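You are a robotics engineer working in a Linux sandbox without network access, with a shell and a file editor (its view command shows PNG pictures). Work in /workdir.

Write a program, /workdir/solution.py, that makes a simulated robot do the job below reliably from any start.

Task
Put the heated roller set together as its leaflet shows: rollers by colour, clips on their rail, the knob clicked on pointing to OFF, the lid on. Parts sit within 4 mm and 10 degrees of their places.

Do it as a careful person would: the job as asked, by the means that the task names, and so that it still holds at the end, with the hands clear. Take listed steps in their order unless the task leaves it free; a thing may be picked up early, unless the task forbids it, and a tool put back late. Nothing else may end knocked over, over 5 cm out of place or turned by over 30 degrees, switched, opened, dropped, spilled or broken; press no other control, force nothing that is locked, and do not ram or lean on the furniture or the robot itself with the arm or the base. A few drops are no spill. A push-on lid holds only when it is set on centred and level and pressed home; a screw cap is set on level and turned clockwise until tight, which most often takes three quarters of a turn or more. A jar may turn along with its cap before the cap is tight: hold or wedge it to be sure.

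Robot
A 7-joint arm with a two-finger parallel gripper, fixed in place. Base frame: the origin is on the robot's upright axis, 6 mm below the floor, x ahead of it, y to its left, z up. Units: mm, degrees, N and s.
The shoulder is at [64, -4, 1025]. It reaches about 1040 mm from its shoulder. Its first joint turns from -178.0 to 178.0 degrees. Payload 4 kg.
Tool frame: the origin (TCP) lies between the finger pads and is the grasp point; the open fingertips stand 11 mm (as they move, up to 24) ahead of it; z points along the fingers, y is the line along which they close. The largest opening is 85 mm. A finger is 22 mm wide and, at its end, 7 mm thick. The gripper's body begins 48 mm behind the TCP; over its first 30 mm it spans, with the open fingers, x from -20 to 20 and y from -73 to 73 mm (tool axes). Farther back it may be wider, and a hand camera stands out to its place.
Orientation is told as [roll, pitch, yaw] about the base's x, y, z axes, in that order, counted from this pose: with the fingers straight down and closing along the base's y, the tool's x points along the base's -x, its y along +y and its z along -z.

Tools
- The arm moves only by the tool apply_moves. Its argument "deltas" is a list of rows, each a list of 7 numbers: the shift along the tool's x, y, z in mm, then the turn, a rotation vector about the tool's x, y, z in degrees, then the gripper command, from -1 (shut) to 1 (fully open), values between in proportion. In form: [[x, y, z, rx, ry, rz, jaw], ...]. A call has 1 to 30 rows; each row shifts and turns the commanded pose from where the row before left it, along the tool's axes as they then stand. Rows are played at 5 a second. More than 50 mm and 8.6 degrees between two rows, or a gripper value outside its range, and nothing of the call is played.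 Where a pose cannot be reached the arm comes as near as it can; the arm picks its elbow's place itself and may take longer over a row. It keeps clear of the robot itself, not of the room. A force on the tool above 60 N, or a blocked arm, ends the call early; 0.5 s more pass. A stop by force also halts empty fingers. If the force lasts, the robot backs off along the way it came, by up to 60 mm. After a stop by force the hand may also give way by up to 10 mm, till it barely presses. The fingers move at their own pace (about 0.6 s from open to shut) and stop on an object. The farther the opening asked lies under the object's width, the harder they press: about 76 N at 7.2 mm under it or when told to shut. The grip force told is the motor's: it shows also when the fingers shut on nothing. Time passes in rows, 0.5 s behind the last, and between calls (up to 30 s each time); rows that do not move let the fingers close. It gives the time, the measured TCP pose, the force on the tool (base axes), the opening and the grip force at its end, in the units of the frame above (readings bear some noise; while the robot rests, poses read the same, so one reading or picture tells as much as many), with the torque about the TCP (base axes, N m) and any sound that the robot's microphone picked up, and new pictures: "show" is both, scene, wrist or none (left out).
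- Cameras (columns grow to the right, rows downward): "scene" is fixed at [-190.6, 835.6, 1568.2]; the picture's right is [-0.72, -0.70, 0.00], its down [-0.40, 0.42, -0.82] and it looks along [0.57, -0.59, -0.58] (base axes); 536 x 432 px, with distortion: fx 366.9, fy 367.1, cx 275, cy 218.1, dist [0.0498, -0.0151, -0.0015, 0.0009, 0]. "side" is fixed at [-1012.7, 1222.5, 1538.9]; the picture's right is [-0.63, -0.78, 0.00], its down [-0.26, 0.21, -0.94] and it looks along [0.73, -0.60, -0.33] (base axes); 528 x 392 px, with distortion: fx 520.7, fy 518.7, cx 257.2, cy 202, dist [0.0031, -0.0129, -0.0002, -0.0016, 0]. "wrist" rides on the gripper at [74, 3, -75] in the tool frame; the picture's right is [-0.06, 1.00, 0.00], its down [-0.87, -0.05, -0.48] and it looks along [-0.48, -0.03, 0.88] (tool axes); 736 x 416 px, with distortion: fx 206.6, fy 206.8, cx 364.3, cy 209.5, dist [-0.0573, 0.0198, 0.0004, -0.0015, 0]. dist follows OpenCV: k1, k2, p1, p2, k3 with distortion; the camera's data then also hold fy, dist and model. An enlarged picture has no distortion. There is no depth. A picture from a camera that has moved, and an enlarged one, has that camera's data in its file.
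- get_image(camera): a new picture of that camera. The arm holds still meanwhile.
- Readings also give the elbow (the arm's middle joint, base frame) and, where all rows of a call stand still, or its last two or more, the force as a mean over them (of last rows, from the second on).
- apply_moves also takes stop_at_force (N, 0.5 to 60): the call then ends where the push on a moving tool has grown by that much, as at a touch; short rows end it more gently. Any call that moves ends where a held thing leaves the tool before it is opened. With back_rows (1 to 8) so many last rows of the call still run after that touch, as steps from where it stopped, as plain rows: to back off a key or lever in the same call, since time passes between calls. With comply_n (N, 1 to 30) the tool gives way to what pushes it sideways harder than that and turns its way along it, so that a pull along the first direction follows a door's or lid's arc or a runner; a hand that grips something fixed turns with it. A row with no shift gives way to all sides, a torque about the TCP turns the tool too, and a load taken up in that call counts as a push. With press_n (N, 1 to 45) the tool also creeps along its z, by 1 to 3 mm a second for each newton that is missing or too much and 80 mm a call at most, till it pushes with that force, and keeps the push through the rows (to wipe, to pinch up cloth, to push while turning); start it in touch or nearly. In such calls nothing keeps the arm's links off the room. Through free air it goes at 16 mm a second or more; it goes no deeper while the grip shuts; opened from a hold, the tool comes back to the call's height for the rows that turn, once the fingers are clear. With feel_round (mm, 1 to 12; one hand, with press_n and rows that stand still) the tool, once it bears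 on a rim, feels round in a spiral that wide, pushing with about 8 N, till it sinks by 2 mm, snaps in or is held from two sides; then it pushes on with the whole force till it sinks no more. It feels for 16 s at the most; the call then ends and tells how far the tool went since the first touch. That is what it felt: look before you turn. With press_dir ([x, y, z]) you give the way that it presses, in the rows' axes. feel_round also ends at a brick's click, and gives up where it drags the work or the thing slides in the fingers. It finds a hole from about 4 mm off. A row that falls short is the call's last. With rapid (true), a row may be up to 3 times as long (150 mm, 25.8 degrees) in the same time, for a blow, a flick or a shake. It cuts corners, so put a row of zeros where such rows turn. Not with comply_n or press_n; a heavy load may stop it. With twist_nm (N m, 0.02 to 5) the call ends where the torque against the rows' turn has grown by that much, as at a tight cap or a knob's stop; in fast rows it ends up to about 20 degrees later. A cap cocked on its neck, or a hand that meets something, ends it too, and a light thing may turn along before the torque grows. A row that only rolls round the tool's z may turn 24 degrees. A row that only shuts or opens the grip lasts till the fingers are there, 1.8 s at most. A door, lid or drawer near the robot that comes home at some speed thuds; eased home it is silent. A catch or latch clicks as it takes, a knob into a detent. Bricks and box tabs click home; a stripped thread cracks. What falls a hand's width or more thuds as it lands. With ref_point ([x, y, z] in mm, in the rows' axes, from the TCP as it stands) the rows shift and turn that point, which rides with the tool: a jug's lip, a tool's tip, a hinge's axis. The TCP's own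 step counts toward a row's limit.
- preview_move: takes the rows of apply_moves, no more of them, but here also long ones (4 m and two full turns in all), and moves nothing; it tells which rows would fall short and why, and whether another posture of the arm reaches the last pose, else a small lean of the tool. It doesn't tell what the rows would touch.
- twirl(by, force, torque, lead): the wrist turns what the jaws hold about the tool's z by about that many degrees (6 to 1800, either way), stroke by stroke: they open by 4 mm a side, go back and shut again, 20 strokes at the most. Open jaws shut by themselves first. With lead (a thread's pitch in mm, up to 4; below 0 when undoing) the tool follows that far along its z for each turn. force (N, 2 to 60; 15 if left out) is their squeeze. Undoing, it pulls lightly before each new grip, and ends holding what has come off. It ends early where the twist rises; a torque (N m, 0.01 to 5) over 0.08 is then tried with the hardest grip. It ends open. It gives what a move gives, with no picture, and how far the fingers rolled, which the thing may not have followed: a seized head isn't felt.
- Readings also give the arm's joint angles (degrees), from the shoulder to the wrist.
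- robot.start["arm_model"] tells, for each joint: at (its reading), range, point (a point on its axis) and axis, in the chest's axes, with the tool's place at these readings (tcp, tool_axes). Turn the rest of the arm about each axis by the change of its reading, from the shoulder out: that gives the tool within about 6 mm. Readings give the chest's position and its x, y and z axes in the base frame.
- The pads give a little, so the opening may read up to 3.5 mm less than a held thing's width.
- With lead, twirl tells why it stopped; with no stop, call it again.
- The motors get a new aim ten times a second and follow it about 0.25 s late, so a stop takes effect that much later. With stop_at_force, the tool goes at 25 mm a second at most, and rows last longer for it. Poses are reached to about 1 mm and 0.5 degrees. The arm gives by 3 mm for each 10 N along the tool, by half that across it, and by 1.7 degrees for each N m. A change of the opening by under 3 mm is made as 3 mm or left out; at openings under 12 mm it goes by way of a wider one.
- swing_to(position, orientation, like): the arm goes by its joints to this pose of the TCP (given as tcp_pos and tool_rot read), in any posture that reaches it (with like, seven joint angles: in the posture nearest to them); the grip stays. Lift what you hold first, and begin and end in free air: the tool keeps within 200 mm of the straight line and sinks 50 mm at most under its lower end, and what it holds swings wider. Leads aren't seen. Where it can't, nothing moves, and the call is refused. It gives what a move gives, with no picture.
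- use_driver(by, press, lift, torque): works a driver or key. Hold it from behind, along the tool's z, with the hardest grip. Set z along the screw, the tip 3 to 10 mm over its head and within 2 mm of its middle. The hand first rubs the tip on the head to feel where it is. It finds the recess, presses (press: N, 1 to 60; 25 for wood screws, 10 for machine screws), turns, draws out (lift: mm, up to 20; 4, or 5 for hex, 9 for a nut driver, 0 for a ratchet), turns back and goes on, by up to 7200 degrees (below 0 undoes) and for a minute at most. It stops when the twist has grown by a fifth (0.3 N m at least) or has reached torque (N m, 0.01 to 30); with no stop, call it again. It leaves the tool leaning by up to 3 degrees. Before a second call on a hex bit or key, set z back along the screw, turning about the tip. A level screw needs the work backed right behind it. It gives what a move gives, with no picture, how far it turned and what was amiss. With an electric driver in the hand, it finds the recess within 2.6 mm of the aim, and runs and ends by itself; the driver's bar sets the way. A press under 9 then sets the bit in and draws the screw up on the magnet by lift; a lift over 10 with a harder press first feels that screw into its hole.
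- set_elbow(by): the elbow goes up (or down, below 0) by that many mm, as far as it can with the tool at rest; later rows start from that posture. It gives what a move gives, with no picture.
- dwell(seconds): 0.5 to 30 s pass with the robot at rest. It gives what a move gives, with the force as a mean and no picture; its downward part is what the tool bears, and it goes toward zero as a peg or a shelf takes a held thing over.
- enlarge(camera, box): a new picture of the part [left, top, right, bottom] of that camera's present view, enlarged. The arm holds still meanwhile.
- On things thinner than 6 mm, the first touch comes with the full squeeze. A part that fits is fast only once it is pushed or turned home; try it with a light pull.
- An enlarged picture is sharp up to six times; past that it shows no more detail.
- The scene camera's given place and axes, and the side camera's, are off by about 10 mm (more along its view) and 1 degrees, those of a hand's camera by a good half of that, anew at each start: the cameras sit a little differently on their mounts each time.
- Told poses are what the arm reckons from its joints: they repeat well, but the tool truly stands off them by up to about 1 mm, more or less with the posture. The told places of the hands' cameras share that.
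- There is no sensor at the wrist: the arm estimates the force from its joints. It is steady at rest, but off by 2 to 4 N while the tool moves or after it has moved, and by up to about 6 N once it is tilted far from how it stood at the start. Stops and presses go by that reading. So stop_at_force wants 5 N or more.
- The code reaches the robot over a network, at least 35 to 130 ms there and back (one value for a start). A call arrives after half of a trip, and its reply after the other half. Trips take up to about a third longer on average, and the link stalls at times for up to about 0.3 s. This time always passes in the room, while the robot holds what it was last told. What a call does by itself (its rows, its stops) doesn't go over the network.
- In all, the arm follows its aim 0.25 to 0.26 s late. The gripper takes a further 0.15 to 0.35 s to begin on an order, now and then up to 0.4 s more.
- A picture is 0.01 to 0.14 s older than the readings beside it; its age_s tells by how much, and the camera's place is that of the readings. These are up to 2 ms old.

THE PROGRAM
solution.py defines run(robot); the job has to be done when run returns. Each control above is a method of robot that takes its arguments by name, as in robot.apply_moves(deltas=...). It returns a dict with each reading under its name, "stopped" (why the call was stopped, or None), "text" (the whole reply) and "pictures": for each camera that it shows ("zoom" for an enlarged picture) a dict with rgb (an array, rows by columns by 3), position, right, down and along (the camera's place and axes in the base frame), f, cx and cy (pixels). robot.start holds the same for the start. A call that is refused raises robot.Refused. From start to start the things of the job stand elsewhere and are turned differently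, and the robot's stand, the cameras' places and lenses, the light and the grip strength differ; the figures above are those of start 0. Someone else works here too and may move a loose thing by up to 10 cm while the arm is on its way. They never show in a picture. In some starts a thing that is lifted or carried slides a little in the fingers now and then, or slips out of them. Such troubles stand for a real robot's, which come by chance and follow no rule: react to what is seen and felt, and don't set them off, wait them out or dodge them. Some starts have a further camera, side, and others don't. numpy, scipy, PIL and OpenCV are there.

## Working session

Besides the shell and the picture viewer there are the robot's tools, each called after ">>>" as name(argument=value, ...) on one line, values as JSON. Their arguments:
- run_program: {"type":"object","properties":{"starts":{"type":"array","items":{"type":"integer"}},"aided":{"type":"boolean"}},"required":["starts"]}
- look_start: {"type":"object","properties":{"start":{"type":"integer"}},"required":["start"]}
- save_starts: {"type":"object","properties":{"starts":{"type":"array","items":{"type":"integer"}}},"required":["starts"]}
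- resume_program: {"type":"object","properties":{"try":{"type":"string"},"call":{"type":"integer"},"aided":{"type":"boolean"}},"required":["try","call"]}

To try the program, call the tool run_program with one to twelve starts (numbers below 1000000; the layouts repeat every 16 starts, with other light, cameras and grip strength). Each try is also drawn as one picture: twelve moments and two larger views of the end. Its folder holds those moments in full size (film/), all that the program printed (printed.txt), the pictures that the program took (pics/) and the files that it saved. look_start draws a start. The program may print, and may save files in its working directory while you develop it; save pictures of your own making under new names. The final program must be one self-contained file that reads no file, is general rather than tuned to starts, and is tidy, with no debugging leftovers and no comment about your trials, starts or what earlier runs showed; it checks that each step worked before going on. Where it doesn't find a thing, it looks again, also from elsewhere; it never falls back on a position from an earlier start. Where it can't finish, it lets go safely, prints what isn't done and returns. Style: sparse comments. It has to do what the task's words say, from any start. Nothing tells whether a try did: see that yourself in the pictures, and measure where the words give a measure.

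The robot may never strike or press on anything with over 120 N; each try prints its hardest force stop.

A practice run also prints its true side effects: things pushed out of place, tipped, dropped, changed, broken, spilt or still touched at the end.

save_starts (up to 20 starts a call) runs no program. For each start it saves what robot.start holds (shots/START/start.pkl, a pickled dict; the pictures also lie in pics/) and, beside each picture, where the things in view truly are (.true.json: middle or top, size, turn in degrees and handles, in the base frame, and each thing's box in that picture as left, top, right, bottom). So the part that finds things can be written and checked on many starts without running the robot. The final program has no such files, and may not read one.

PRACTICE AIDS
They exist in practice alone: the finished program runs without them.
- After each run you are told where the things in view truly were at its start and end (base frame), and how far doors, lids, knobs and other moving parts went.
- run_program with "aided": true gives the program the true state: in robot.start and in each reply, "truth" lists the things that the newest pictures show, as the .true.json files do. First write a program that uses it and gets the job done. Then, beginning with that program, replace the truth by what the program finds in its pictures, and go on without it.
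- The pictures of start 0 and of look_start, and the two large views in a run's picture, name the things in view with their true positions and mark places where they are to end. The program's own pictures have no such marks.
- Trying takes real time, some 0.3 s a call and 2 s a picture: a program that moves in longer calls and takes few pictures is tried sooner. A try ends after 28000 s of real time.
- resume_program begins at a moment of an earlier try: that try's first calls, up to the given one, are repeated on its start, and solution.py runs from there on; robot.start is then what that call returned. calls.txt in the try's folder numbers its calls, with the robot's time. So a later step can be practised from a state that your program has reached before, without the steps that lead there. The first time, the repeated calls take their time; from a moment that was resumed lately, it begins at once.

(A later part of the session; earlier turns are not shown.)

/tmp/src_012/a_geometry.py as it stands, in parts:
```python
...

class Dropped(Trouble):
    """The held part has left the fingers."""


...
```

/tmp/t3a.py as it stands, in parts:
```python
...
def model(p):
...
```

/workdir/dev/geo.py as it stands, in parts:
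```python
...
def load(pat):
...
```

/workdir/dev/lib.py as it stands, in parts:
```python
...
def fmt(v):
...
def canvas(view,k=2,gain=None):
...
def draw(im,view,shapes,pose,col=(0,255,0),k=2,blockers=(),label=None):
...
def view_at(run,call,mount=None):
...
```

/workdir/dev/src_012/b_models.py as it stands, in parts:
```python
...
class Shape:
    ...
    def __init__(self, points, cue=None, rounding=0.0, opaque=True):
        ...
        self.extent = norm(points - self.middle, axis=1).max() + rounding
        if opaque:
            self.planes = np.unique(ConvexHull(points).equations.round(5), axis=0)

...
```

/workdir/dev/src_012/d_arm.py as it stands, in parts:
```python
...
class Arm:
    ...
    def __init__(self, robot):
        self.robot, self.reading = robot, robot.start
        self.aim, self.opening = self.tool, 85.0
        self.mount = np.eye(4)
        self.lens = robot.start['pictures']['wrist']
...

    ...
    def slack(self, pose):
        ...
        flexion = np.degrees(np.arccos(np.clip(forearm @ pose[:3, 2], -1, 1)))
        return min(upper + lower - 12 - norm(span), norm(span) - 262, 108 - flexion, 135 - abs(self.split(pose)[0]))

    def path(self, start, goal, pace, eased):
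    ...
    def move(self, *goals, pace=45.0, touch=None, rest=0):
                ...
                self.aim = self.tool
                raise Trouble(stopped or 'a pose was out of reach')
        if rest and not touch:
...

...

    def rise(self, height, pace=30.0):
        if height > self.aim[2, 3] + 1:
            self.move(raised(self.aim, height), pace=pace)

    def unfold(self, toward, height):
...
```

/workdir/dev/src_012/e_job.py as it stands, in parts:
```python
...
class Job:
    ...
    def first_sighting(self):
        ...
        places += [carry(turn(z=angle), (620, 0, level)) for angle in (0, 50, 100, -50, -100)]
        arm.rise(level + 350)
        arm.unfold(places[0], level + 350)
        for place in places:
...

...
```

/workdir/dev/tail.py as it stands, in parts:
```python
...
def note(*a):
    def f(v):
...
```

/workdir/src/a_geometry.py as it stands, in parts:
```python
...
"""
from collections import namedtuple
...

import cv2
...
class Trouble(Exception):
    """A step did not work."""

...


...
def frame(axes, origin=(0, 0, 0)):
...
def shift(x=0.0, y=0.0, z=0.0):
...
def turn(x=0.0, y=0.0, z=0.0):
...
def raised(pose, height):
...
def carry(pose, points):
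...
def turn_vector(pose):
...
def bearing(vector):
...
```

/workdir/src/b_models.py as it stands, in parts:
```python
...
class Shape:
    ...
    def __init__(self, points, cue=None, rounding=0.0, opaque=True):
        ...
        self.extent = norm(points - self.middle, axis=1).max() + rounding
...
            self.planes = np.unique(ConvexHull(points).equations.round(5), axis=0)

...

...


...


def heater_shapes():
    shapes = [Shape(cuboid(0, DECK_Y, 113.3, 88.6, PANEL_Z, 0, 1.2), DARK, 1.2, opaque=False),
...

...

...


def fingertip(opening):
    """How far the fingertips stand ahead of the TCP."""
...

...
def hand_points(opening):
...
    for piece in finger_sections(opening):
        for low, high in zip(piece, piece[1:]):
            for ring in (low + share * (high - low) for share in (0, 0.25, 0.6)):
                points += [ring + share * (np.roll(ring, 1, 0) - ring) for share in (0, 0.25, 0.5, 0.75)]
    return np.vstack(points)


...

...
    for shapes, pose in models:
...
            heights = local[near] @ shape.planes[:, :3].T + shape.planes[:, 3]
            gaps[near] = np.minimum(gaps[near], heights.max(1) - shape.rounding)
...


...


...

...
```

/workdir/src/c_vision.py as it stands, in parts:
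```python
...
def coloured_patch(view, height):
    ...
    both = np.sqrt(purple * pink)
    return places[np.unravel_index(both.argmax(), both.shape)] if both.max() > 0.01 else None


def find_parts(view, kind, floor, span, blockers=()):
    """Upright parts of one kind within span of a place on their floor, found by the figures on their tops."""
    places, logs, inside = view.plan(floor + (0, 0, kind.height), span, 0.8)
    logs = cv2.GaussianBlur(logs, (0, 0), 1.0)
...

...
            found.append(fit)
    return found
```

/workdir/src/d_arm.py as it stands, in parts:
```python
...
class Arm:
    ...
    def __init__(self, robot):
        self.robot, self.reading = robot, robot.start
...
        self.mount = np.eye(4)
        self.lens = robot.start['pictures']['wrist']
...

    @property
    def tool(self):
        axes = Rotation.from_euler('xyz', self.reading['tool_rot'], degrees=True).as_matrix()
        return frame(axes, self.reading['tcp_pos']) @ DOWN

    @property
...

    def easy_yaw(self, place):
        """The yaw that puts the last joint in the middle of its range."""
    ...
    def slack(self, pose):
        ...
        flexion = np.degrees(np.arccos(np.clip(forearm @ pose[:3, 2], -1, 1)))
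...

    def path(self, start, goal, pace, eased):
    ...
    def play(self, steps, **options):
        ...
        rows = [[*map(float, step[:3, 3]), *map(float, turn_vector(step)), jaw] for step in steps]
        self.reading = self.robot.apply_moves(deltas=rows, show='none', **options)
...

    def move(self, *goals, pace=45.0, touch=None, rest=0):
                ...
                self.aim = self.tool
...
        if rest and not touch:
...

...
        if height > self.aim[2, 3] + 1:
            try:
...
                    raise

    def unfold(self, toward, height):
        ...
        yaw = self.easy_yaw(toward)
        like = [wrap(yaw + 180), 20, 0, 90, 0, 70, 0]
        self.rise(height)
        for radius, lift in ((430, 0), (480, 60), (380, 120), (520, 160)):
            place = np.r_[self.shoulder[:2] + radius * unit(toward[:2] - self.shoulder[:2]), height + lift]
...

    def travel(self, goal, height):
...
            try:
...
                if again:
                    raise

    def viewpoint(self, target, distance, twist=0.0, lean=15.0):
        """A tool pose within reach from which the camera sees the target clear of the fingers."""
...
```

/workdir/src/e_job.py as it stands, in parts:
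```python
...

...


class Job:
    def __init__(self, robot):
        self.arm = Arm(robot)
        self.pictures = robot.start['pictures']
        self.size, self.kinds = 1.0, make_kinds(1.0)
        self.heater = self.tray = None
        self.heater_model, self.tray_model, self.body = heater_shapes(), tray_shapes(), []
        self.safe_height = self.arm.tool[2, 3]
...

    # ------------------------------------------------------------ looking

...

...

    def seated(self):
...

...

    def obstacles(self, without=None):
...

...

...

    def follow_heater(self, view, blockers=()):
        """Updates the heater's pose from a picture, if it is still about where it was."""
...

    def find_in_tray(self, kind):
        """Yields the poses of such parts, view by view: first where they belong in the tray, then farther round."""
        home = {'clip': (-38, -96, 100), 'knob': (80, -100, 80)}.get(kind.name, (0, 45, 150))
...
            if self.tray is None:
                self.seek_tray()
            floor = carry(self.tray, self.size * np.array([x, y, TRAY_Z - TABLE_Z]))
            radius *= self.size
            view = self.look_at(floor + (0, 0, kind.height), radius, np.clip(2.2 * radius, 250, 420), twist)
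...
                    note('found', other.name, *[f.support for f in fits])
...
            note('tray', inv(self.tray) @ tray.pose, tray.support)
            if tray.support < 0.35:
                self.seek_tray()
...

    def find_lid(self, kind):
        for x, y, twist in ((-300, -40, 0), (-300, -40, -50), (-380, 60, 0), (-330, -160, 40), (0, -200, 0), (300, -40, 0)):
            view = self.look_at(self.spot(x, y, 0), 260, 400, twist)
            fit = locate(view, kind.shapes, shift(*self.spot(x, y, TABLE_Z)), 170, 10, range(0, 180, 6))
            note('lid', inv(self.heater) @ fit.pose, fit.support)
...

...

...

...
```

View /tmp/m.png

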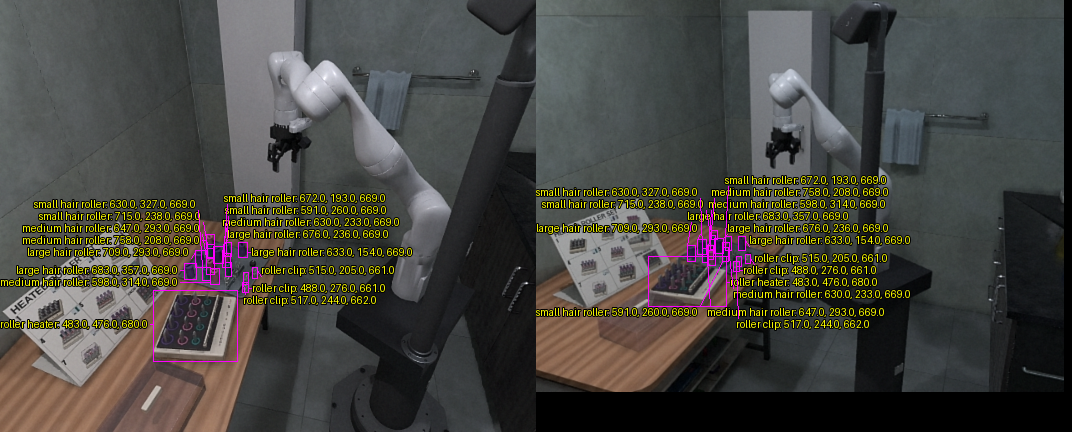

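```bash
cd /workdir && cp -r src /tmp/src_012 && cp -r src dev/src_012 && python3 - <<'E'
import re
def sub(path, old, new, count=1):
    s=open(path).read()
    assert s.count(old)>=1, (path, old)
    open(path,'w').write(s.replace(old,new) if count==0 else s.replace(old,new,count))
def between(path, a, b, new):
    s=open(path).read()
    i=s.index(a); j=s.index(b,i) if b else len(s)
    open(path,'w').write(s[:i]+new+s[j:])

p='src/a_geometry.py'
sub(p,'from collections import namedtuple\n','from collections import namedtuple\nfrom functools import lru_cache\n')
sub(p,'''class Dropped(Trouble):
    """The held part has left the fingers."""
''','''class OutOfReach(Trouble):
    """The arm fell short of a pose."""
''')

p='src/b_models.py'
sub(p,'''        if opaque:
            self.planes''','''        self.solid = np.ptp(points[:, 2]) > 0.9
        if self.solid:
            self.planes''')
sub(p,'''def heater_shapes():''','''def solids(shapes):
    return [shape for shape in shapes if shape.solid]


def bounds(shapes, pose):
    """The lowest and the highest corner of the box round a model."""
    points = np.vstack([carry(pose, shape.points) + side * shape.rounding for shape in shapes for side in (-1, 1)])
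    return points.min(0), points.max(0)


def heater_shapes():''')
between(p,'APPROACH, RELEASE =','def fingertip(','''LEAFLET_ZONE = Shape(np.vstack([rectangle(0, 260, 0, 260, 140), rectangle(0, 295, 190, 260, 105)]), opaque=False)


''')
between(p,'def hand_points(',None,'''@lru_cache(maxsize=None)
def hand_points(opening):
    """Points on the fingers, closest at their tips, and on the gripper's body, the camera and the wrist."""
    points = [cuboid(0, 0, 20, half, -78, -48) for half in (25, 50, 73)]
    points += [cuboid(74, 0, 24, half, -102, -60) for half in (12, 35)]
    points += [circle(0, 0, z, 45 if z > -140 else 55, 16) for z in range(-80, -360, -30)]
    for piece in finger_sections(opening):
        for low, high in zip(piece, piece[1:]):
            for ring in (low + share * (high - low) for share in (0, 0.25, 0.6)):
                points += [ring + share * (np.roll(ring, 1, 0) - ring) for share in (0, 0.25, 0.5, 0.75)]
    return np.vstack(points)


def clearances(clouds, models):
    """For each cloud of points, how near it comes to any of the models (10 mm at the most)."""
    def close_to(shapes, points):
        low, high = bounds(shapes, np.eye(4))
        return np.flatnonzero(((points > low - 10) & (points < high + 10)).all(1))

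    points = np.reshape(clouds, (-1, 3))
    gaps = np.full(len(points), 10.0)
    for shapes, pose in models:
        local = carry(inv(pose), points)
        about = close_to(shapes, local)
        for shape in solids(shapes):
            near = about[close_to([shape], local[about])]
            heights = local[near] @ shape.planes[:, :3].T + shape.planes[:, 3]
            gaps[near] = np.minimum(gaps[near], heights.max(1) - shape.rounding)
    return gaps.reshape(len(clouds), -1).min(1)


APPROACH, RELEASE = 8, 3.5  # how much wider than a part the fingers open in free space and over a seat
Grip = namedtuple('Grip', 'pose width cost')
Kind = namedtuple('Kind', 'name shapes top height radius period seats entry squeeze grips side_grips fallen')


def top_grips(height, width, depths, yaws):
    return [Grip(hand_pose((0, 0, height - depth / 2), yaw, lean) @ shift(z=depth / 2 - fingertip(width)),
                 width, 0.06 * lean + 0.25 * (depths[0] - depth))
            for yaw in yaws for lean in range(0, 56, 11) for depth in depths]


def side_grips(height, width, yaws):
    return [Grip(hand_pose((0, 0, height), yaw, lean) @ shift(aside, 0, depth - fingertip(width)),
                 width, 0.02 * abs(lean - 15) + 0.1 * abs(aside) + 0.3 * (7 - depth))
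            for yaw in yaws for lean in range(-180, 180, 10) for aside in (-6, 0, 6) for depth in (7, 4.5, 2.5)]


def resting(shapes, fall):
    """The pose of a part that has turned so and lies over the origin."""
    low, high = bounds(shapes, frame(fall[:3, :3]))
    return shift(*-(low + high)[:2] / 2, -low[2]) @ fall


def make_kinds(size):
    """The parts in the leaflet's order.

    top: two figures on the part's top; period: its symmetry; seats: its places in the heater's frame;
    entry: how far over its seat it begins to slide on; pinches: where it may be gripped after one of its falls.
    """
    def kind(name, shapes, top, height, radius, period, seats, entry, squeeze, width, depths, yaws, falls, pinches):
        shapes, top = scaled(shapes, size), [Shape(size * points, cue) for points, cue in top]
        return Kind(name, shapes, top, size * height, size * radius, period,
                    [frame(seat[:3, :3], size * seat[:3, 3]) for seat in seats], size * entry, squeeze,
                    top_grips(size * height, size * width, depths, yaws),
                    [grip for z, across, sides in pinches for grip in side_grips(size * z, size * across, sides)],
                    [turn(z=yaw) @ resting(shapes, fall) for fall in falls for yaw in all_round])

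    all_round = range(0, 360, 15)
    rollers = [kind(row.name, roller_shapes(row),
                    top=[(circle(0, 0, 0, row.radius), np.add(row.cue, 0.12)), (rectangle(0, 0, 0, *row.slot), DARK)],
                    height=ROLLER_HEIGHT, radius=row.radius, period=180,
                    seats=[shift(x, row.y) for x in POST_X], entry=POST_Z,
                    squeeze=5.5, width=2 * row.radius, depths=(16, 11), yaws=all_round,
                    falls=[*(turn(y=angle) for angle in (90, 72, 52, 28)), shift(z=POST_Z) @ turn(y=90)],
                    pinches=[(52, 2 * row.radius, (0, 180)), (36, 2 * row.radius - 1, (0, 180))]) for row in ROWS]
    clip = kind('clip', clip_shapes(), top=[(rectangle(0, y, 0, 9, 1.4), LIGHT) for y in (-7, 7)],
                height=CLIP_HEIGHT, radius=12, period=180, seats=[shift(x, RAIL_Y, 2) for x in BAY_X], entry=RAIL_Z - 2,
                squeeze=5, width=18, depths=(11, 8, 6), yaws=(90, 270),
                falls=[*(turn(x=angle) for angle in (87, 55, 125, 180)), *(turn(y=angle) for angle in (93, 55, 125))],
                pinches=[(23, 22, (90, 270)), (30, 16, (0, 180))])
    knob = kind('knob', knob_shapes(), top=[(circle(0, 0, 0, KNOB_RADIUS), DARK), (rectangle(7.9, 0, 0, 5.2, 1.3), LIGHT)],
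                height=KNOB_HEIGHT, radius=KNOB_RADIUS, period=360,
                seats=[shift(*SHAFT, PANEL_Z + 0.5) @ turn(z=180)], entry=SHAFT_Z - PANEL_Z,
                squeeze=6.5, width=2 * KNOB_RADIUS, depths=(10, 8), yaws=all_round,
                falls=[turn(y=angle) for angle in (90, 180, 40, 140)], pinches=[(10, 2 * KNOB_RADIUS, range(0, 360, 45))])
    lid = kind('lid', lid_shapes(), top=[], height=HANDLE_TOP, radius=150, period=180,
               seats=[shift(0, DECK_Y, PANEL_Z)], entry=-PANEL_Z, squeeze=9, width=17.7, depths=(15, 10), yaws=(0, 180),
               falls=[turn(x, y) for x, y, _ in grid(18, 18)[:5]], pinches=[])
    return [*rollers, clip, knob, lid]


''')

p='src/c_vision.py'
sub(p,'''> 0.01 else None




def find_parts''','''> 0.01 else None


def find_parts''')
s=open(p).read().rstrip('\n')+'''


def find_fallen(view, kind, middle, span, ground, blockers=()):
    """Parts of one kind that lie or lean within span of a place. ground tells the height under any places."""
    shapes, step = solids(kind.shapes), np.clip(kind.radius / 6, 2.2, 8)
    half, guesses, found = min(span, 20 * step), [], []
    for tile in grid(span - half, 2 * half) + middle:
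        tile[2], offsets = ground(tile), grid(half, step)
        offsets[:, 2] = ground(tile + offsets) - tile[2]
        guesses += search(view, shapes, [shift(*tile) @ pose for pose in kind.fallen], offsets, step, keep=4)
    fits = [locate(view, shapes, guess.pose, 3 * step, step, (-7, 0, 7), FREE, blockers)
            for guess in sorted(guesses, key=lambda guess: -guess.support)[:12]]
    for fit in sorted(fits, key=lambda fit: -fit.support):
        apart = [norm((fit.pose - other.pose)[:2] @ (0, 0, kind.height / 2, 1)) for other in found]
        if fit.support > 0.5 and min(apart, default=np.inf) > 1.3 * kind.radius and (tilt(fit.pose) > 10 or not kind.top):
            found.append(fit)
    return found


'''
open(p,'w').write(s)

p='src/d_arm.py'
sub(p,'''        self.aim, self.opening = self.tool, 85.0
''','''        self.aim, self.opening, self.sound = self.tool, 85.0, ''
''')
sub(p,'''    def easy_yaw(''','''    @property
    def contorted(self):
        return abs(self.reading['joint angles'][6] - self.split(self.tool)[0]) > 65

    def easy_yaw(''')
sub(p,'''        return min(upper + lower - 12 - norm(span), norm(span) - 262, 108 - flexion, 135 - abs(self.split(pose)[0]))
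''','''        sideways = abs(np.linalg.det([unit(span[:2]), pose[:2, 2]]))
        return min(upper + lower - 12 - norm(span), norm(span) - 262, 108 - flexion, 20 + flexion,
                   135 - abs(self.split(pose)[0]), 200 * (0.87 - sideways))
''')
sub(p,'''        self.reading = self.robot.apply_moves(deltas=rows, show='none', **options)
''','''        self.reading = self.robot.apply_moves(deltas=rows, show='none', **options)
        self.sound = str(self.reading.get('heard') or self.sound)
''')
sub(p,'''                raise Trouble(stopped or 'a pose was out of reach')''','''                raise Trouble(stopped) if stopped else OutOfReach('a pose was out of reach')''')
sub(p,'''    def rise(self, height, pace=30.0):
        if height > self.aim[2, 3] + 1:
            self.move(raised(self.aim, height), pace=pace)
''','''    def rise(self, height):
        """Goes up to this height, even if the tool cannot quite keep its orientation."""
        if height > self.aim[2, 3] + 1:
            try:
                self.move(raised(self.aim, height), pace=30)
            except OutOfReach:
                if self.tool[2, 3] < height - 25:
                    raise
''')
sub(p,'''        like = [wrap(yaw + 180), 20, 0, 90, 0, 70, 0]
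''','''        like = [wrap(yaw + 180), 20, 0, 90, 0, 70, 0]
        self.rise(height)
''')
between(p,'    def travel(','    def viewpoint(','''    def travel(self, goal, height):
        """Goes to the goal, crossing at no less than this height; from an awkward posture it unfolds first."""
        for again in (False, True):
            if again or self.contorted:
                note('EVENT unfold', again, self.reading['joint angles'])
                self.unfold(goal[:3, 3], height + 140)
            try:
                return self.move(*(raised(pose, height) for pose in (self.aim, goal) if pose[2, 3] < height - 1), goal, rest=2)
            except OutOfReach:
                if again:
                    raise

''')
s=open(p).read().rstrip('\n')+'\n\n\n'
open(p,'w').write(s)

p='src/e_job.py'
s=open(p).read().lstrip('\n'); open(p,'w').write(s)
between(p,'Plan = namedtuple','    # ------------------------------------------------------------ looking','''Plan = namedtuple('Plan', 'pose grip target final')  # target: a seat if final, else a bare spot; in the heater's frame


class Job:
    def __init__(self, robot):
        self.arm = Arm(robot)
        self.pictures = robot.start['pictures']
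        self.size, self.kinds = 1.0, make_kinds(1.0)
        self.heater = self.tray = None
        self.heater_model, self.tray_model, self.body = heater_shapes(), tray_shapes(), []
        self.safe_height = self.arm.tool[2, 3]
        self.placed, self.loose = [], {kind.name: [] for kind in self.kinds}
        self.held = self.marks = None  # the held part's pose in the tool's frame, and its edges as seen at the grip
        self.lost = None  # where a part went missing
        self.shunned = []  # tool poses of attempts that failed

''')
sub(p,'''        arm.rise(level + 350)
''','')
between(p,'    def seated(self):','    def follow_heater(','''    def left(self, kind):
        return len(kind.seats) - sum(other is kind for other, _ in self.placed)

    def seated(self):
        return [(kind.shapes, self.heater @ seat) for kind, seat in self.placed]

    def parts(self, without=None):
        loose = [(kind.shapes, pose) for kind in self.kinds for pose in self.loose[kind.name][:self.left(kind)]]
        return self.seated() + [(shapes, pose) for shapes, pose in loose if pose is not without]

    def obstacles(self, without=None):
        table = Shape(cuboid(0, 0, 2000, 2000, -400, self.size * TABLE_Z - 1))
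        return [([table], self.heater), (self.heater_model + self.body, self.heater),
                (self.tray_model[1:] + scaled(tray_walls(), self.size), self.tray), *self.parts(without)]

    def ground(self, places):
        """The height at which a part rests at these places: on the deck, the panel, a rail, the tray or the table."""
        (x, y, _), (u, v, _) = (carry(inv(pose), places).T / self.size for pose in (self.heater, self.tray))
        zones = [(abs(x) < 113) & (abs(y - DECK_Y) < 89), (abs(x) < 126) & (abs(y + 27) < 117),
                 *((abs(u + 38) < 70) & (abs(v - rail) < 4.5) for rail in TRAY_RAILS), (abs(u) < 127) & (abs(v) < 153)]
        return self.heater[2, 3] + self.size * np.select(zones, [0, PANEL_Z, TRAY_Z + 2, TRAY_Z + 2, TRAY_Z], TABLE_Z)

    def settled(self, view, kind, pose):
        """The pose, shifted along the line of sight onto the ground, unless the part lies on something else."""
        low, high = bounds(kind.shapes, pose)
        gap, sight = low[2] - self.ground((low + high) / 2), (low + high) / 2 - view.eye
        return shift(*-gap * sight / sight[2]) @ pose if abs(gap) < 6 else pose

''')
between(p,'    def find_in_tray(',None,'''    def find_in_tray(self, kind):
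        """Yields the poses of such parts, view by view: first where they belong in the tray, then farther round."""
        home = {'clip': (-38, -96, 100), 'knob': (80, -100, 80)}.get(kind.name, (0, 45, 150))
        for (x, y, radius), twist in ((home, 0), ((0, 0, 180), 60), ((*home[:2], home[2] + 100), -40)):
            if self.tray is None:
                self.seek_tray()
            floor = carry(self.tray, self.size * np.array([x, y, TRAY_Z - TABLE_Z]))
            radius *= self.size
            view = self.look_at(floor + (0, 0, kind.height), radius, np.clip(2.2 * radius, 250, 420), twist)
            for other in self.kinds:
                if self.left(other) and other.height == kind.height:
                    fits = find_parts(view, other, floor, radius + 20, [(self.body, self.heater), *self.seated()])
                    note('found', other.name, *[f.support for f in fits])
                    self.loose[other.name] = [self.settled(view, other, fit.pose) for fit in fits[:self.left(other)]]
            tray = refine(view, self.tray_model, self.tray, STANDING, self.parts())
            note('tray', inv(self.tray) @ tray.pose, tray.support)
            if tray.support < 0.35:
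                self.seek_tray()
            yield self.loose[kind.name]

    def find_lid(self, kind):
        for x, y, twist in ((-300, -40, 0), (-300, -40, -50), (-380, 60, 0), (-330, -160, 40), (0, -200, 0), (300, -40, 0)):
            view = self.look_at(self.spot(x, y, 0), 260, 400, twist)
            fit = locate(view, kind.shapes, shift(*self.spot(x, y, TABLE_Z)), 170, 10, range(0, 180, 6))
            note('lid', inv(self.heater) @ fit.pose, fit.support)
            self.loose[kind.name] = [fit.pose] if fit.support > 0.6 else []
            yield self.loose[kind.name]

    def find_standing(self, kind):
        return self.find_lid(kind) if kind.name == 'lid' else self.find_in_tray(kind)

    def strays_near(self, kind, place, span, distance):
        """Looks for such parts where none is known to be. Gives the view, those that lie and those that stand."""
        view = self.look_at(place, span + kind.radius + 20, distance + kind.radius)
        view.clear &= ~view.covered(self.parts(), 2)
        lying = find_fallen(view, kind, place, span, self.ground, [(self.heater_model, self.heater), *self.parts()])
        standing = find_parts(view, kind, np.r_[place[:2], self.ground(place)], span + kind.radius) if kind.top else []
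        note('EVENT strays', kind.name, span, *[x for f in lying for x in (inv(self.heater) @ f.pose, f.support)], 'standing', *[x for f in standing for x in (inv(self.heater) @ f.pose, f.support)])
        return view, lying, standing

    def find_strays(self, kind, places):
        """Takes stock of the other parts, then yields each stray one round these places that a close look bears out."""
        self.loose[kind.name] = []
        for other in {other.height: other for other in self.kinds if self.left(other)}.values():
            if kind.name != 'lid':
                next(self.find_standing(other))
        for place in places:
            _, lying, standing = self.strays_near(kind, np.r_[place[:2], self.ground(place)], 130, 320)
            for rough in lying[:3] + standing[:2]:
                view, lies, stands = self.strays_near(kind, carry(rough.pose, (0, 0, kind.height / 2)), 20, 190)
                fit = best_fit(stands or lies)
                if fit.support > 0.6:
                    yield [self.settled(view, kind, fit.pose)]

    def find(self, kind):
        lost, self.lost = self.lost, None
        if lost is not None:
            yield from self.find_strays(kind, [lost])
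        yield from self.find_standing(kind)
        places = [self.spot(x, y, 0) for x in range(-330, 640, 240) for y in (-220, 20)]
        yield from self.find_strays(kind, sorted(places, key=lambda place: norm(place - self.spot(200, -30, 0))))

    # ------------------------------------------------------------ planning

    def lifted(self, kind, pose):
        """A part's pose, raised till it clears the rollers on the heater."""
        return shift(z=self.spot(0, 0, ROLLER_HEIGHT)[2] + 12 - bounds(kind.shapes, pose)[0][2]) @ pose

    def merits(self, kind, pose, grips, play, fences):
        """How well the hand can hold a part at this pose by each grip; below 0 it cannot."""
        arm, lift = self.arm, self.lifted(kind, pose) @ inv(pose)
        tools = pose @ np.array([grip.pose for grip in grips])
        level = (abs(tools[:, 2, 1]) < 0.45) & (tools[:, 2, 2] < -0.25)
        slack = np.array([min(arm.slack(tool), arm.slack(lift @ tool)) if fits else 0 for tool, fits in zip(tools, level)])
        merits = np.full(len(grips), -99.0)
        if slack.max() > 0:
            clouds = [carry(tool, hand_points(grip.width + play)) for tool, grip, room in zip(tools, grips, slack) if room > 0]
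            gaps = clearances(clouds, self.obstacles(pose) + fences)
            merits[slack > 0] = np.minimum(gaps, 2.5 + np.minimum(slack[slack > 0], 40) / 16)
        for failed in self.shunned:
            alike = (norm(tools - failed, axis=1) < (0.45, 0.45, 0.45, 20)).all(1)
            merits[alike] = np.minimum(merits[alike], merits[alike] / 3)
        return merits

    def plan(self, kind, poses, grips, targets, final):
        """The best way to take a part from one of these poses to one of these targets, or None."""
        fences = [] if final else [([LEAFLET_ZONE], self.heater)]
        picking = np.array([self.merits(kind, pose, grips, APPROACH, fences) for pose in poses])
        camera_low = np.array([[(pose @ grip.pose)[2, 0] < -0.45 for grip in grips] for pose in poses])
        picking[camera_low] = -99
        usable = np.flatnonzero(picking.max(0) > -0.5)
        if not usable.size or not targets:
            return None
        grips, picking = [grips[index] for index in usable], picking[:, None, usable]
        placing = np.array([self.merits(kind, self.heater @ target, grips, RELEASE if final else APPROACH, fences)
                            for target in targets])
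        worst = np.minimum(picking, placing)
        total = np.where(worst > -0.5, worst + 0.2 * (picking + placing) - [grip.cost for grip in grips], -np.inf)
        pose, target, grip = np.unravel_index(total.argmax(), total.shape)
        note('plan', final, grips[grip].pose, grips[grip].cost, picking[pose, 0, grip], placing[target, grip], total.max(), targets[target])
        return Plan(poses[pose], grips[grip], targets[target], final) if total.max() > -np.inf else None

    def bare_spots(self, kind, rest):
        """Poses, in the heater's frame, in which a part can rest this way up in the tray, clear of everything."""
        reach = np.abs(bounds(kind.shapes, rest))[:, :2].max() + 8
        disc = grid(reach, 4)
        disc = disc[norm(disc, axis=1) < reach] + (0, 0, 6)
        places = carry(self.tray, self.size * (grid(120, 15) + (0, 0, TRAY_Z - TABLE_Z)))
        places = places[clearances(places[:, None] + disc, self.obstacles()) > 5]
        return [inv(self.heater) @ shift(*place) @ turn(z=yaw) @ rest
                for place in places[::1 + len(places) // 12] for yaw in range(0, 360, 30)]

    def plan_righting(self, kind, pose):
        """A way to stand a fallen part up in the tray or, failing that, to lay it there for a better grip."""
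        poses = [pose if kind.name == 'clip' else shift(*pose[:3, 3]) @ turn(z=bearing(pose[:, 2])) @ turn(y=tilt(pose))]
        if 'roller' in kind.name:
            poses.append(poses[0] @ shift(z=kind.height) @ turn(y=180))
        return (self.plan(kind, poses, kind.side_grips, self.bare_spots(kind, np.eye(4)), False)
                or self.plan(kind, poses, kind.side_grips, self.bare_spots(kind, kind.fallen[0]), False))

    def choose(self, kind, seat):
        for poses in filter(None, self.find(kind)):
            if tilt(poses[0]) > 5 and kind.side_grips:
                plan = self.plan_righting(kind, poses[0])
            else:
                plan = self.plan(kind, poses, kind.grips, [seat @ turn(z=spin) for spin in range(0, 360, kind.period)], True)
            if plan:
                return plan
        raise Trouble(f'no {kind.name} was found that could be gripped')

    # ------------------------------------------------------------ handling

    def look_close(self, kind, pose, margin):
        return self.arm.look(carry(pose, cylinder(0, 0, kind.radius + margin, 0, kind.height)))

    def pinpoint(self, kind, pose, others):
        """A part's exact pose, seen from just above it."""
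        view, freedom = self.look_close(kind, pose, 20), UPRIGHT if tilt(pose) < 1 else FREE
        fit = refine(view, kind.shapes, pose, freedom, others, (12, 7, 4, 2.5))
        note('hover', inv(pose) @ fit.pose, fit.support)
        if fit.support < 0.7:
            fit = best_fit([fit, locate(view, kind.shapes, pose, 9, 1.5, range(-12, 13, 6), freedom, others)])
            note('hover again', inv(pose) @ fit.pose, fit.support)
        if fit.support < 0.5:
            raise Trouble(f'the {kind.name} was no longer where it had been seen')
        fit = refine(view, kind.shapes, self.settled(view, kind, fit.pose), GROUNDED, others)
        note('grounded', inv(pose) @ fit.pose, fit.support)
        return fit.pose

    def way_out(self, kind, pose, tool, margin):
        """The shift, in the plane of the pads, that takes the fingertips this far over a part."""
        tips = carry(tool, rectangle(0, 0, fingertip(20), 11, 15))[:, 2].min()
        up = np.array([0, 0, 1]) - tool[2, 1] * tool[:3, 1]
        return shift(*up / up[2] * (bounds(kind.shapes, pose)[1][2] + margin - tips))

    def pick(self, kind, plan):
        arm, grip, others = self.arm, plan.grip, self.obstacles(plan.pose)
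        over = self.way_out(kind, plan.pose, plan.pose @ grip.pose, 13)
        arm.opening = grip.width + APPROACH
        arm.travel(over @ plan.pose @ grip.pose, max(self.safe_height, bounds(kind.shapes, plan.pose)[1][2] + 45))
        pose = self.pinpoint(kind, plan.pose, others)
        goal = pose @ grip.pose
        if norm((over @ goal - arm.aim)[:2, 3]) > 1.5:
            arm.move(over @ goal)
        if not arm.move(goal, pace=5, touch=7) and arm.tool[2, 3] > goal[2, 3] + 1.5:
            raise Trouble(f'the fingers met something beside the {kind.name}')
        arm.grip(grip.width - kind.squeeze)
        note('gripped', inv(goal) @ arm.tool, arm.width - grip.width, arm.reading['grip_force'], arm.reading['joint angles'])
        if not arm.holding or abs(arm.width + 1 - grip.width) > 4:
            arm.grip(grip.width + APPROACH)
            raise Trouble(f'the fingers missed the {kind.name}')
        held, tool = inv(grip.pose), arm.tool
        held[::2, 3] = (inv(tool) @ pose)[::2, 3]
        view = self.look_close(kind, tool @ held, 30)
        fit = refine(view, kind.shapes, tool @ held, GRIPPED, others, (10, 6, 4, 2.5), tool[:3, :3])
        note('reference', inv(tool) @ fit.pose @ inv(held), fit.support)
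        self.held, self.marks = inv(tool) @ fit.pose, imprint(view, kind.shapes, fit.pose, others)
        arm.move(shift(z=22) @ arm.aim, pace=10)

    def follow_held(self, view):
        """Updates how the part lies in the fingers, if it has slid or tipped between the pads."""
        tool = self.arm.tool
        still = best = refine(view, self.marks, tool @ self.held, GRIPPED, (), (4, 2.5), tool[:3, :3])
        pads = shift(z=fingertip(self.arm.width) - 5)
        poses = [tool @ pads @ turn(y=angle) @ inv(pads) @ self.held for angle in range(-24, 25, 3)]
        for guess in [still, *search(view, self.marks, poses, grid(12, 0.6, tool[:3, :3].T[::2]), 0.6)]:
            best = best_fit([best, refine(view, self.marks, guess.pose, SLID, (), (7, 4, 2.5), tool[:3, :3])])
        travel = carry(inv(tool @ self.held) @ best.pose, self.marks.points) - self.marks.points
        travel = np.quantile(abs((travel * self.marks.normals).sum(1)), 0.9)
        note('in hand', inv(pads) @ inv(tool) @ best.pose @ inv(self.held) @ pads, still.support, best.support, travel, len(self.marks.points), 'foot', inv(tool @ self.held) @ best.pose)
        slid = travel > 0.9 and best.support > max(still.support + 0.05, 0.45)
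        note('SLID') if slid else None
        self.held = inv(tool) @ (best if slid else still).pose

    def aim_at_seat(self, kind, seat):
        """Hovers over the seat and measures both the heater and how the part lies in the fingers."""
        arm = self.arm
        for _ in range(4):
            goal = self.lifted(kind, self.heater @ seat) @ inv(self.held)
            arm.travel(goal, goal[2, 3])
            if not arm.holding:
                raise Trouble(f'the {kind.name} slipped out')
            view = arm.look(np.vstack([carry(arm.tool @ self.held, cylinder(0, 0, kind.radius + 6, 0, kind.height)),
                                       carry(self.heater @ seat, circle(0, 0, 0, 55))]))
            self.follow_held(view)
            if self.follow_heater(view, [(kind.shapes, arm.tool @ self.held)]):
                return
            self.seek_heater((kind.shapes, self.held))
        raise Trouble('the heater was not seen clearly')

    def slide_on(self, kind, goal, force):
        """Lowers the held part onto its seat; False if it does not get there."""
        arm = self.arm
        arm.move(shift(z=kind.entry + 6) @ goal, pace=20)
        arm.sound = ''
        free = arm.move(shift(z=kind.entry - 5) @ goal, pace=2, touch=force)
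        note('entered', free, inv(goal @ self.held) @ arm.tool @ self.held, arm.reading['wrist_force'])
        if free:
            arm.move(shift(z=-1.5) @ goal, pace=4.5, touch=force)
        note('inserted', arm.tool[2, 3] - goal[2, 3] < 3, 'gap', arm.tool[2, 3] - goal[2, 3], inv(goal @ self.held) @ arm.tool @ self.held, arm.reading['wrist_force'])
        return arm.tool[2, 3] - goal[2, 3] < 3

    def place(self, kind, seat):
        for aside, force in ((0, 10), (0, 14), (1.2, 14), (-1.2, 14)):
            self.aim_at_seat(kind, seat)
            if self.slide_on(kind, self.heater @ shift(y=aside) @ seat @ inv(self.held), force):
                return self.let_go(kind, RELEASE)
        raise Trouble(f'the {kind.name} would not go onto its seat')

    def set_down(self, kind, pose):
        arm, goal = self.arm, pose @ inv(self.held)
        arm.travel(shift(z=45) @ goal, self.safe_height + kind.height)
        if arm.move(shift(z=4) @ goal, pace=4, touch=6):
            arm.move(shift(z=-2) @ goal, pace=1, touch=6)
        note('EVENT set down', inv(pose) @ arm.tool @ self.held, arm.reading['wrist_force'], arm.reading['joint angles'])
        self.let_go(kind, APPROACH)

    def let_go(self, kind, play):
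        arm = self.arm
        arm.ease()
        arm.grip(arm.width + play)
        out, self.held = self.way_out(kind, arm.aim @ self.held, arm.aim, 24), None
        arm.move(out @ arm.aim, pace=14, rest=2)

    def is_seated(self, kind, seat):
        for twist in (None, 0, 70):
            if twist is None:
                view = self.look_close(kind, self.heater @ seat, 20)
            else:
                view = self.look_at((self.heater @ seat)[:3, 3], kind.radius + 70, kind.radius + 230, twist)
                if not self.follow_heater(view, [(kind.shapes, self.heater @ seat)]):
                    self.seek_heater()
                    continue
            others = [(self.heater_model, self.heater), *self.seated()]
            fit = refine(view, kind.shapes, self.heater @ seat, SEATED, others, (10, 6, 4, 2.5))
            error = inv(self.heater @ seat) @ fit.pose
            note('CHECK', kind.name, error, fit.support)
            if fit.support > 0.48 and norm(error[:3, 3]) < 3.5 and norm(turn_vector(error)) < 8:
                return True
        return False

    def press_home(self, kind, seat):
        """Presses on the knob with shut fingers till it snaps on; False if it does not."""
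        arm, top = self.arm, carry(self.heater @ seat, (0, 0, kind.height + fingertip(0)))
        if 'snap' in arm.sound:
            return True
        goal = hand_pose(top, arm.easy_yaw(top))
        arm.grip(0)
        arm.travel(shift(z=8) @ goal, self.safe_height)
        for force in (20, 35, 46, 52):
            if 'snap' not in arm.sound:
                arm.move(shift(z=-0.4 * force) @ goal, pace=1.2, touch=force)
                note('pressed', arm.tool[2, 3] - goal[2, 3], arm.reading['wrist_force'], arm.sound)
        arm.move(shift(z=25) @ goal, pace=8)
        arm.grip(2 * kind.radius + APPROACH)
        return 'snap' in arm.sound and self.is_seated(kind, seat)

    def carry_out(self, kind, plan):
        """True if the part may now be on its seat. After a failure, what is still held is put back."""
        arm = self.arm
        try:
            if plan.final:
                self.pick(kind, plan)
                self.place(kind, plan.target)
            else:
                self.pick(kind._replace(shapes=solids(kind.shapes)), plan)
                self.set_down(kind, self.heater @ plan.target)
            return plan.final
        except Trouble as trouble:
            note('TROUBLE', trouble, inv(self.heater) @ arm.tool, arm.width)
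            self.shunned += [pose @ plan.grip.pose for pose in (plan.pose, self.heater @ plan.target)]
            if self.held is not None and arm.holding:
                self.set_down(kind, plan.pose)
            slipped, self.held = self.held is not None, None
            arm.rise(self.safe_height)
            return slipped

    def fit(self, kind, seat):
        self.shunned = []
        for _ in range(9):
            if self.carry_out(kind, self.choose(kind, seat)):
                released_at = self.arm.tool[:3, 3]
                if self.is_seated(kind, seat) and (kind.name != 'knob' or self.press_home(kind, seat)):
                    return self.placed.append((kind, seat))
                self.lost = released_at
        raise Trouble(f'the {kind.name} could not be seated')

    def assemble(self):
        self.measure()
        for kind in self.kinds:
            for seat in kind.seats:
                self.fit(kind, seat)

    def withdraw(self):
        """Lowers what is still held till it touches, lets go, and takes the hand clear."""
        arm = self.arm
        if arm.holding:
            arm.move(raised(arm.aim, self.spot(0, 0, TABLE_Z)[2] + 25), pace=4, touch=6)
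            arm.ease()
            arm.grip(arm.width + APPROACH)
        arm.rise(self.safe_height + 100)


def run(robot):
    job = Job(robot)
    for step in (job.assemble, job.withdraw):
        try:
            step()
        except (Trouble, robot.Refused) as trouble:
            print(f'Stopped: {trouble}.')
    missing = [f'{job.left(kind)} x {kind.name}' for kind in job.kinds if job.left(kind)]
    print('Not done: ' + ', '.join(missing) + '.' if missing else 'The set is put together.')
''')
E
dev/build.sh dev; python3 - <<'E'
import pickle
start,log=pickle.load(open('/workdir/runs/012_start13/log.pkl','rb'))
print([r.get('heard') for n,k,r in log if isinstance(r,dict) and r.get('heard')], list(start.keys()))
E
```

```text
1391 solution.py
['snap'] ['stopped', 'text', 'clock', 'tcp_pos', 'tool_rot', 'wrist_force', 'torque', 'grip_width', 'grip_force', 'joint angles', 'elbow', 'chest position', 'chest axes', 'truth', 'pictures', 'arm_model']
```

```bash
cd /workdir && sed -i 's/self.tray_model\[1:\] + /self.tray_model + /' src/e_job.py
cat > dev/inject.py <<'E'


def _inject():
    odds = {'clip': 0.3, 'knob': 0.5, 'lid': 0.4}
    state = {'rng': None, 'armed': False, 'dropped': False}
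    pick, play, fit = Job.pick, Arm.play, Job.fit

    def pick2(self, kind, plan):
        if state['rng'] is None:
            state['rng'] = np.random.default_rng(int(np.asarray(self.pictures['wrist']['rgb']).sum()))
        pick(self, kind, plan)
        state['armed'] = plan.final and not state['dropped'] and state['rng'].random() < odds.get(kind.name, 0.2)
        state['name'] = kind.name

    def play2(self, steps, **options):
        if not state['armed']:
            return play(self, steps, **options)
        state['armed'], state['dropped'] = False, True
        cut = int(state['rng'].integers(1, len(steps)))
        jaw = lambda opening: float(np.clip(opening / 42.5 - 1, -1, 1))
        rows = [[*map(float, s[:3, 3]), *map(float, turn_vector(s)), jaw(self.opening + 16 * (i >= cut - 1))] for i, s in enumerate([*steps[:cut], np.eye(4), np.eye(4)])]
        self.reading = self.robot.apply_moves(deltas=rows, show='none')
        play(self, [np.eye(4)] * 3)
        note('EVENT INJECTED drop', state['name'], cut, len(steps))
        self.reading = dict(self.reading, stopped='injected drop')

    def fit2(self, kind, seat):
        state['dropped'] = False
        try:
            fit(self, kind, seat)
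        except Trouble as trouble:
            note('EVENT GAVE UP', trouble)
            print('GAVE UP', kind.name)
            self.placed.append((kind, seat))
    Job.pick, Arm.play, Job.fit = pick2, play2, fit2


_inject()
E
cat > dev/build.sh <<'E'
#!/bin/bash
# build.sh dev|inject|final
cd /workdir
if [ "$1" = dev ]; then cat src/*.py dev/tail.py > solution.py
elif [ "$1" = inject ]; then cat src/*.py dev/tail.py dev/inject.py > solution.py
else cat src/*.py | grep -v '^ *note(' > solution.py; fi
python3 -m py_compile solution.py && python3 -m pyflakes solution.py 2>/dev/null; wc -l solution.py
E
dev/build.sh dev
cat > dev/offline.py <<'E'
exec(open('/workdir/dev/lib.py').read())
def note(*a):
    print(' '.join(fmt(v) if isinstance(v,np.ndarray) and v.shape==(4,4) else f'{v:.2f}' if isinstance(v,(float,np.floating)) else str(v) for v in a))
def job_of(run):
    class R: pass
    start,log=pickle.load(open(run+'/log.pkl','rb'))
    start['pictures']['wrist']['rgb']=np.zeros((416,736,3))
    r=R(); r.start=start; job=Job(r)
    job.arm.mount,job.heater,job.size=pickle.load(open(run+'/cal.pkl','rb'))
    s=job.size; job.kinds=make_kinds(s); job.heater_model,job.tray_model=scaled(heater_shapes(),s),scaled(tray_shapes(),s)
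    job.body=scaled([Shape(cuboid(0, -27, 126, 117, TABLE_Z, PANEL_Z)),Shape(cuboid(0, DECK_Y, 113.3, 88.6, PANEL_Z, 0))], s)
    fits=pickle.load(open(run+'/fits.pkl','rb'))
    job.tray=[f for f in fits if f[1]=='find_in_tray'][0][4]
    return job,[l for l in log if isinstance(l[2],dict)]
E
cat > /tmp/t.py <<'E'
exec(open('/workdir/dev/offline.py').read())
run='runs/012_start17'; t=time.time()
job,log=job_of(run); print('init',time.time()-t)
kind=job.kinds[0]; job.placed=[(kind,kind.seats[0]),(kind,kind.seats[1])]
v=view_at(run,60)
floor=carry(job.tray,job.size*np.array([0,45,4.5]))
for k in job.kinds[:3]:
    job.loose[k.name]=[job.settled(v,k,f.pose) for f in find_parts(v,k,floor,170,[(job.body,job.heater),*job.seated()])]
    print(len(job.loose[k.name]))
t=time.time(); p=job.plan(kind,job.loose[kind.name],kind.grips,[kind.seats[2],kind.seats[2]@turn(z=180)],True); print('plan',time.time()-t)
v=view_at(run,81); v.clear&=~v.covered(job.parts(),2)
t=time.time(); fs=find_fallen(v,kind,job.spot(150,0,-47),130,job.ground,[(job.heater_model,job.heater),*job.parts()]); print('fallen',time.time()-t)
im=canvas(v)
for f in fs: print(fmt(inv(job.heater)@f.pose),f.support,tilt(f.pose)); draw(im,v,solids(kind.shapes),f.pose)
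cv2.imwrite('/tmp/m.png',im)
t=time.time(); p=job.plan_righting(kind,job.settled(v,kind,fs[0].pose)); print('righting',time.time()-t)
if p:
    for q in (p.pose,job.heater@p.target): print(job.arm.split(q@p.grip.pose),np.degrees(np.arcsin((q@p.grip.pose)[2,0])))
E
python3 /tmp/t.py
```

```text
1391 solution.py
init 0.803443431854248
0
4
4Traceback (most recent call last):
  File "/tmp/t.py", line 10, in <module>
    t=time.time(); p=job.plan(kind,job.loose[kind.name],kind.grips,[kind.seats[2],kind.seats[2]@turn(z=180)],True); print('plan',time.time()-t)
                     ~~~~~~~~^^^^^^^^^^^^^^^^^^^^^^^^^^^^^^^^^^^^^^^^^^^^^^^^^^^^^^^^^^^^^^^^^^^^^^^^^^^^^^^^^^^^^
  File "all", line 1077, in plan
IndexError: arrays used as indices must be of integer (or boolean) type
```

```bash
cd /workdir && sed -i 's/^t=time.time(); p=job.plan(kind,job.loose\[kind.name\],kind.grips,\[kind.seats\[2\],kind.seats\[2\]@turn(z=180)\],True)/k=job.kinds[1]; job.placed.append((kind,kind.seats[2])); t=time.time(); p=job.plan(k,job.loose[k.name],k.grips,[k.seats[0],k.seats[0]@turn(z=180)],True)/' /tmp/t.py && python3 /tmp/t.py
```

```text
init 0.745633602142334
0
4
4
plan True <0.0 0.0 62.4 | 68.9 -166.3 -0.0> 0.00 5.00 5.00 7.00 <-77.0 0.0 0.0 | 0.0 0.0 180.0>
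plan 0.7871756553649902
fallen 16.339176893234253
<145.0 57.5 -42.8 | -42.4 66.9 55.1> 0.9375 75.50491870216099
<76.4 49.1 -0.6 | 5.1 24.6 -14.8> 0.6666666666666666 25.024572376274726
righting 1.0921289920806885
```

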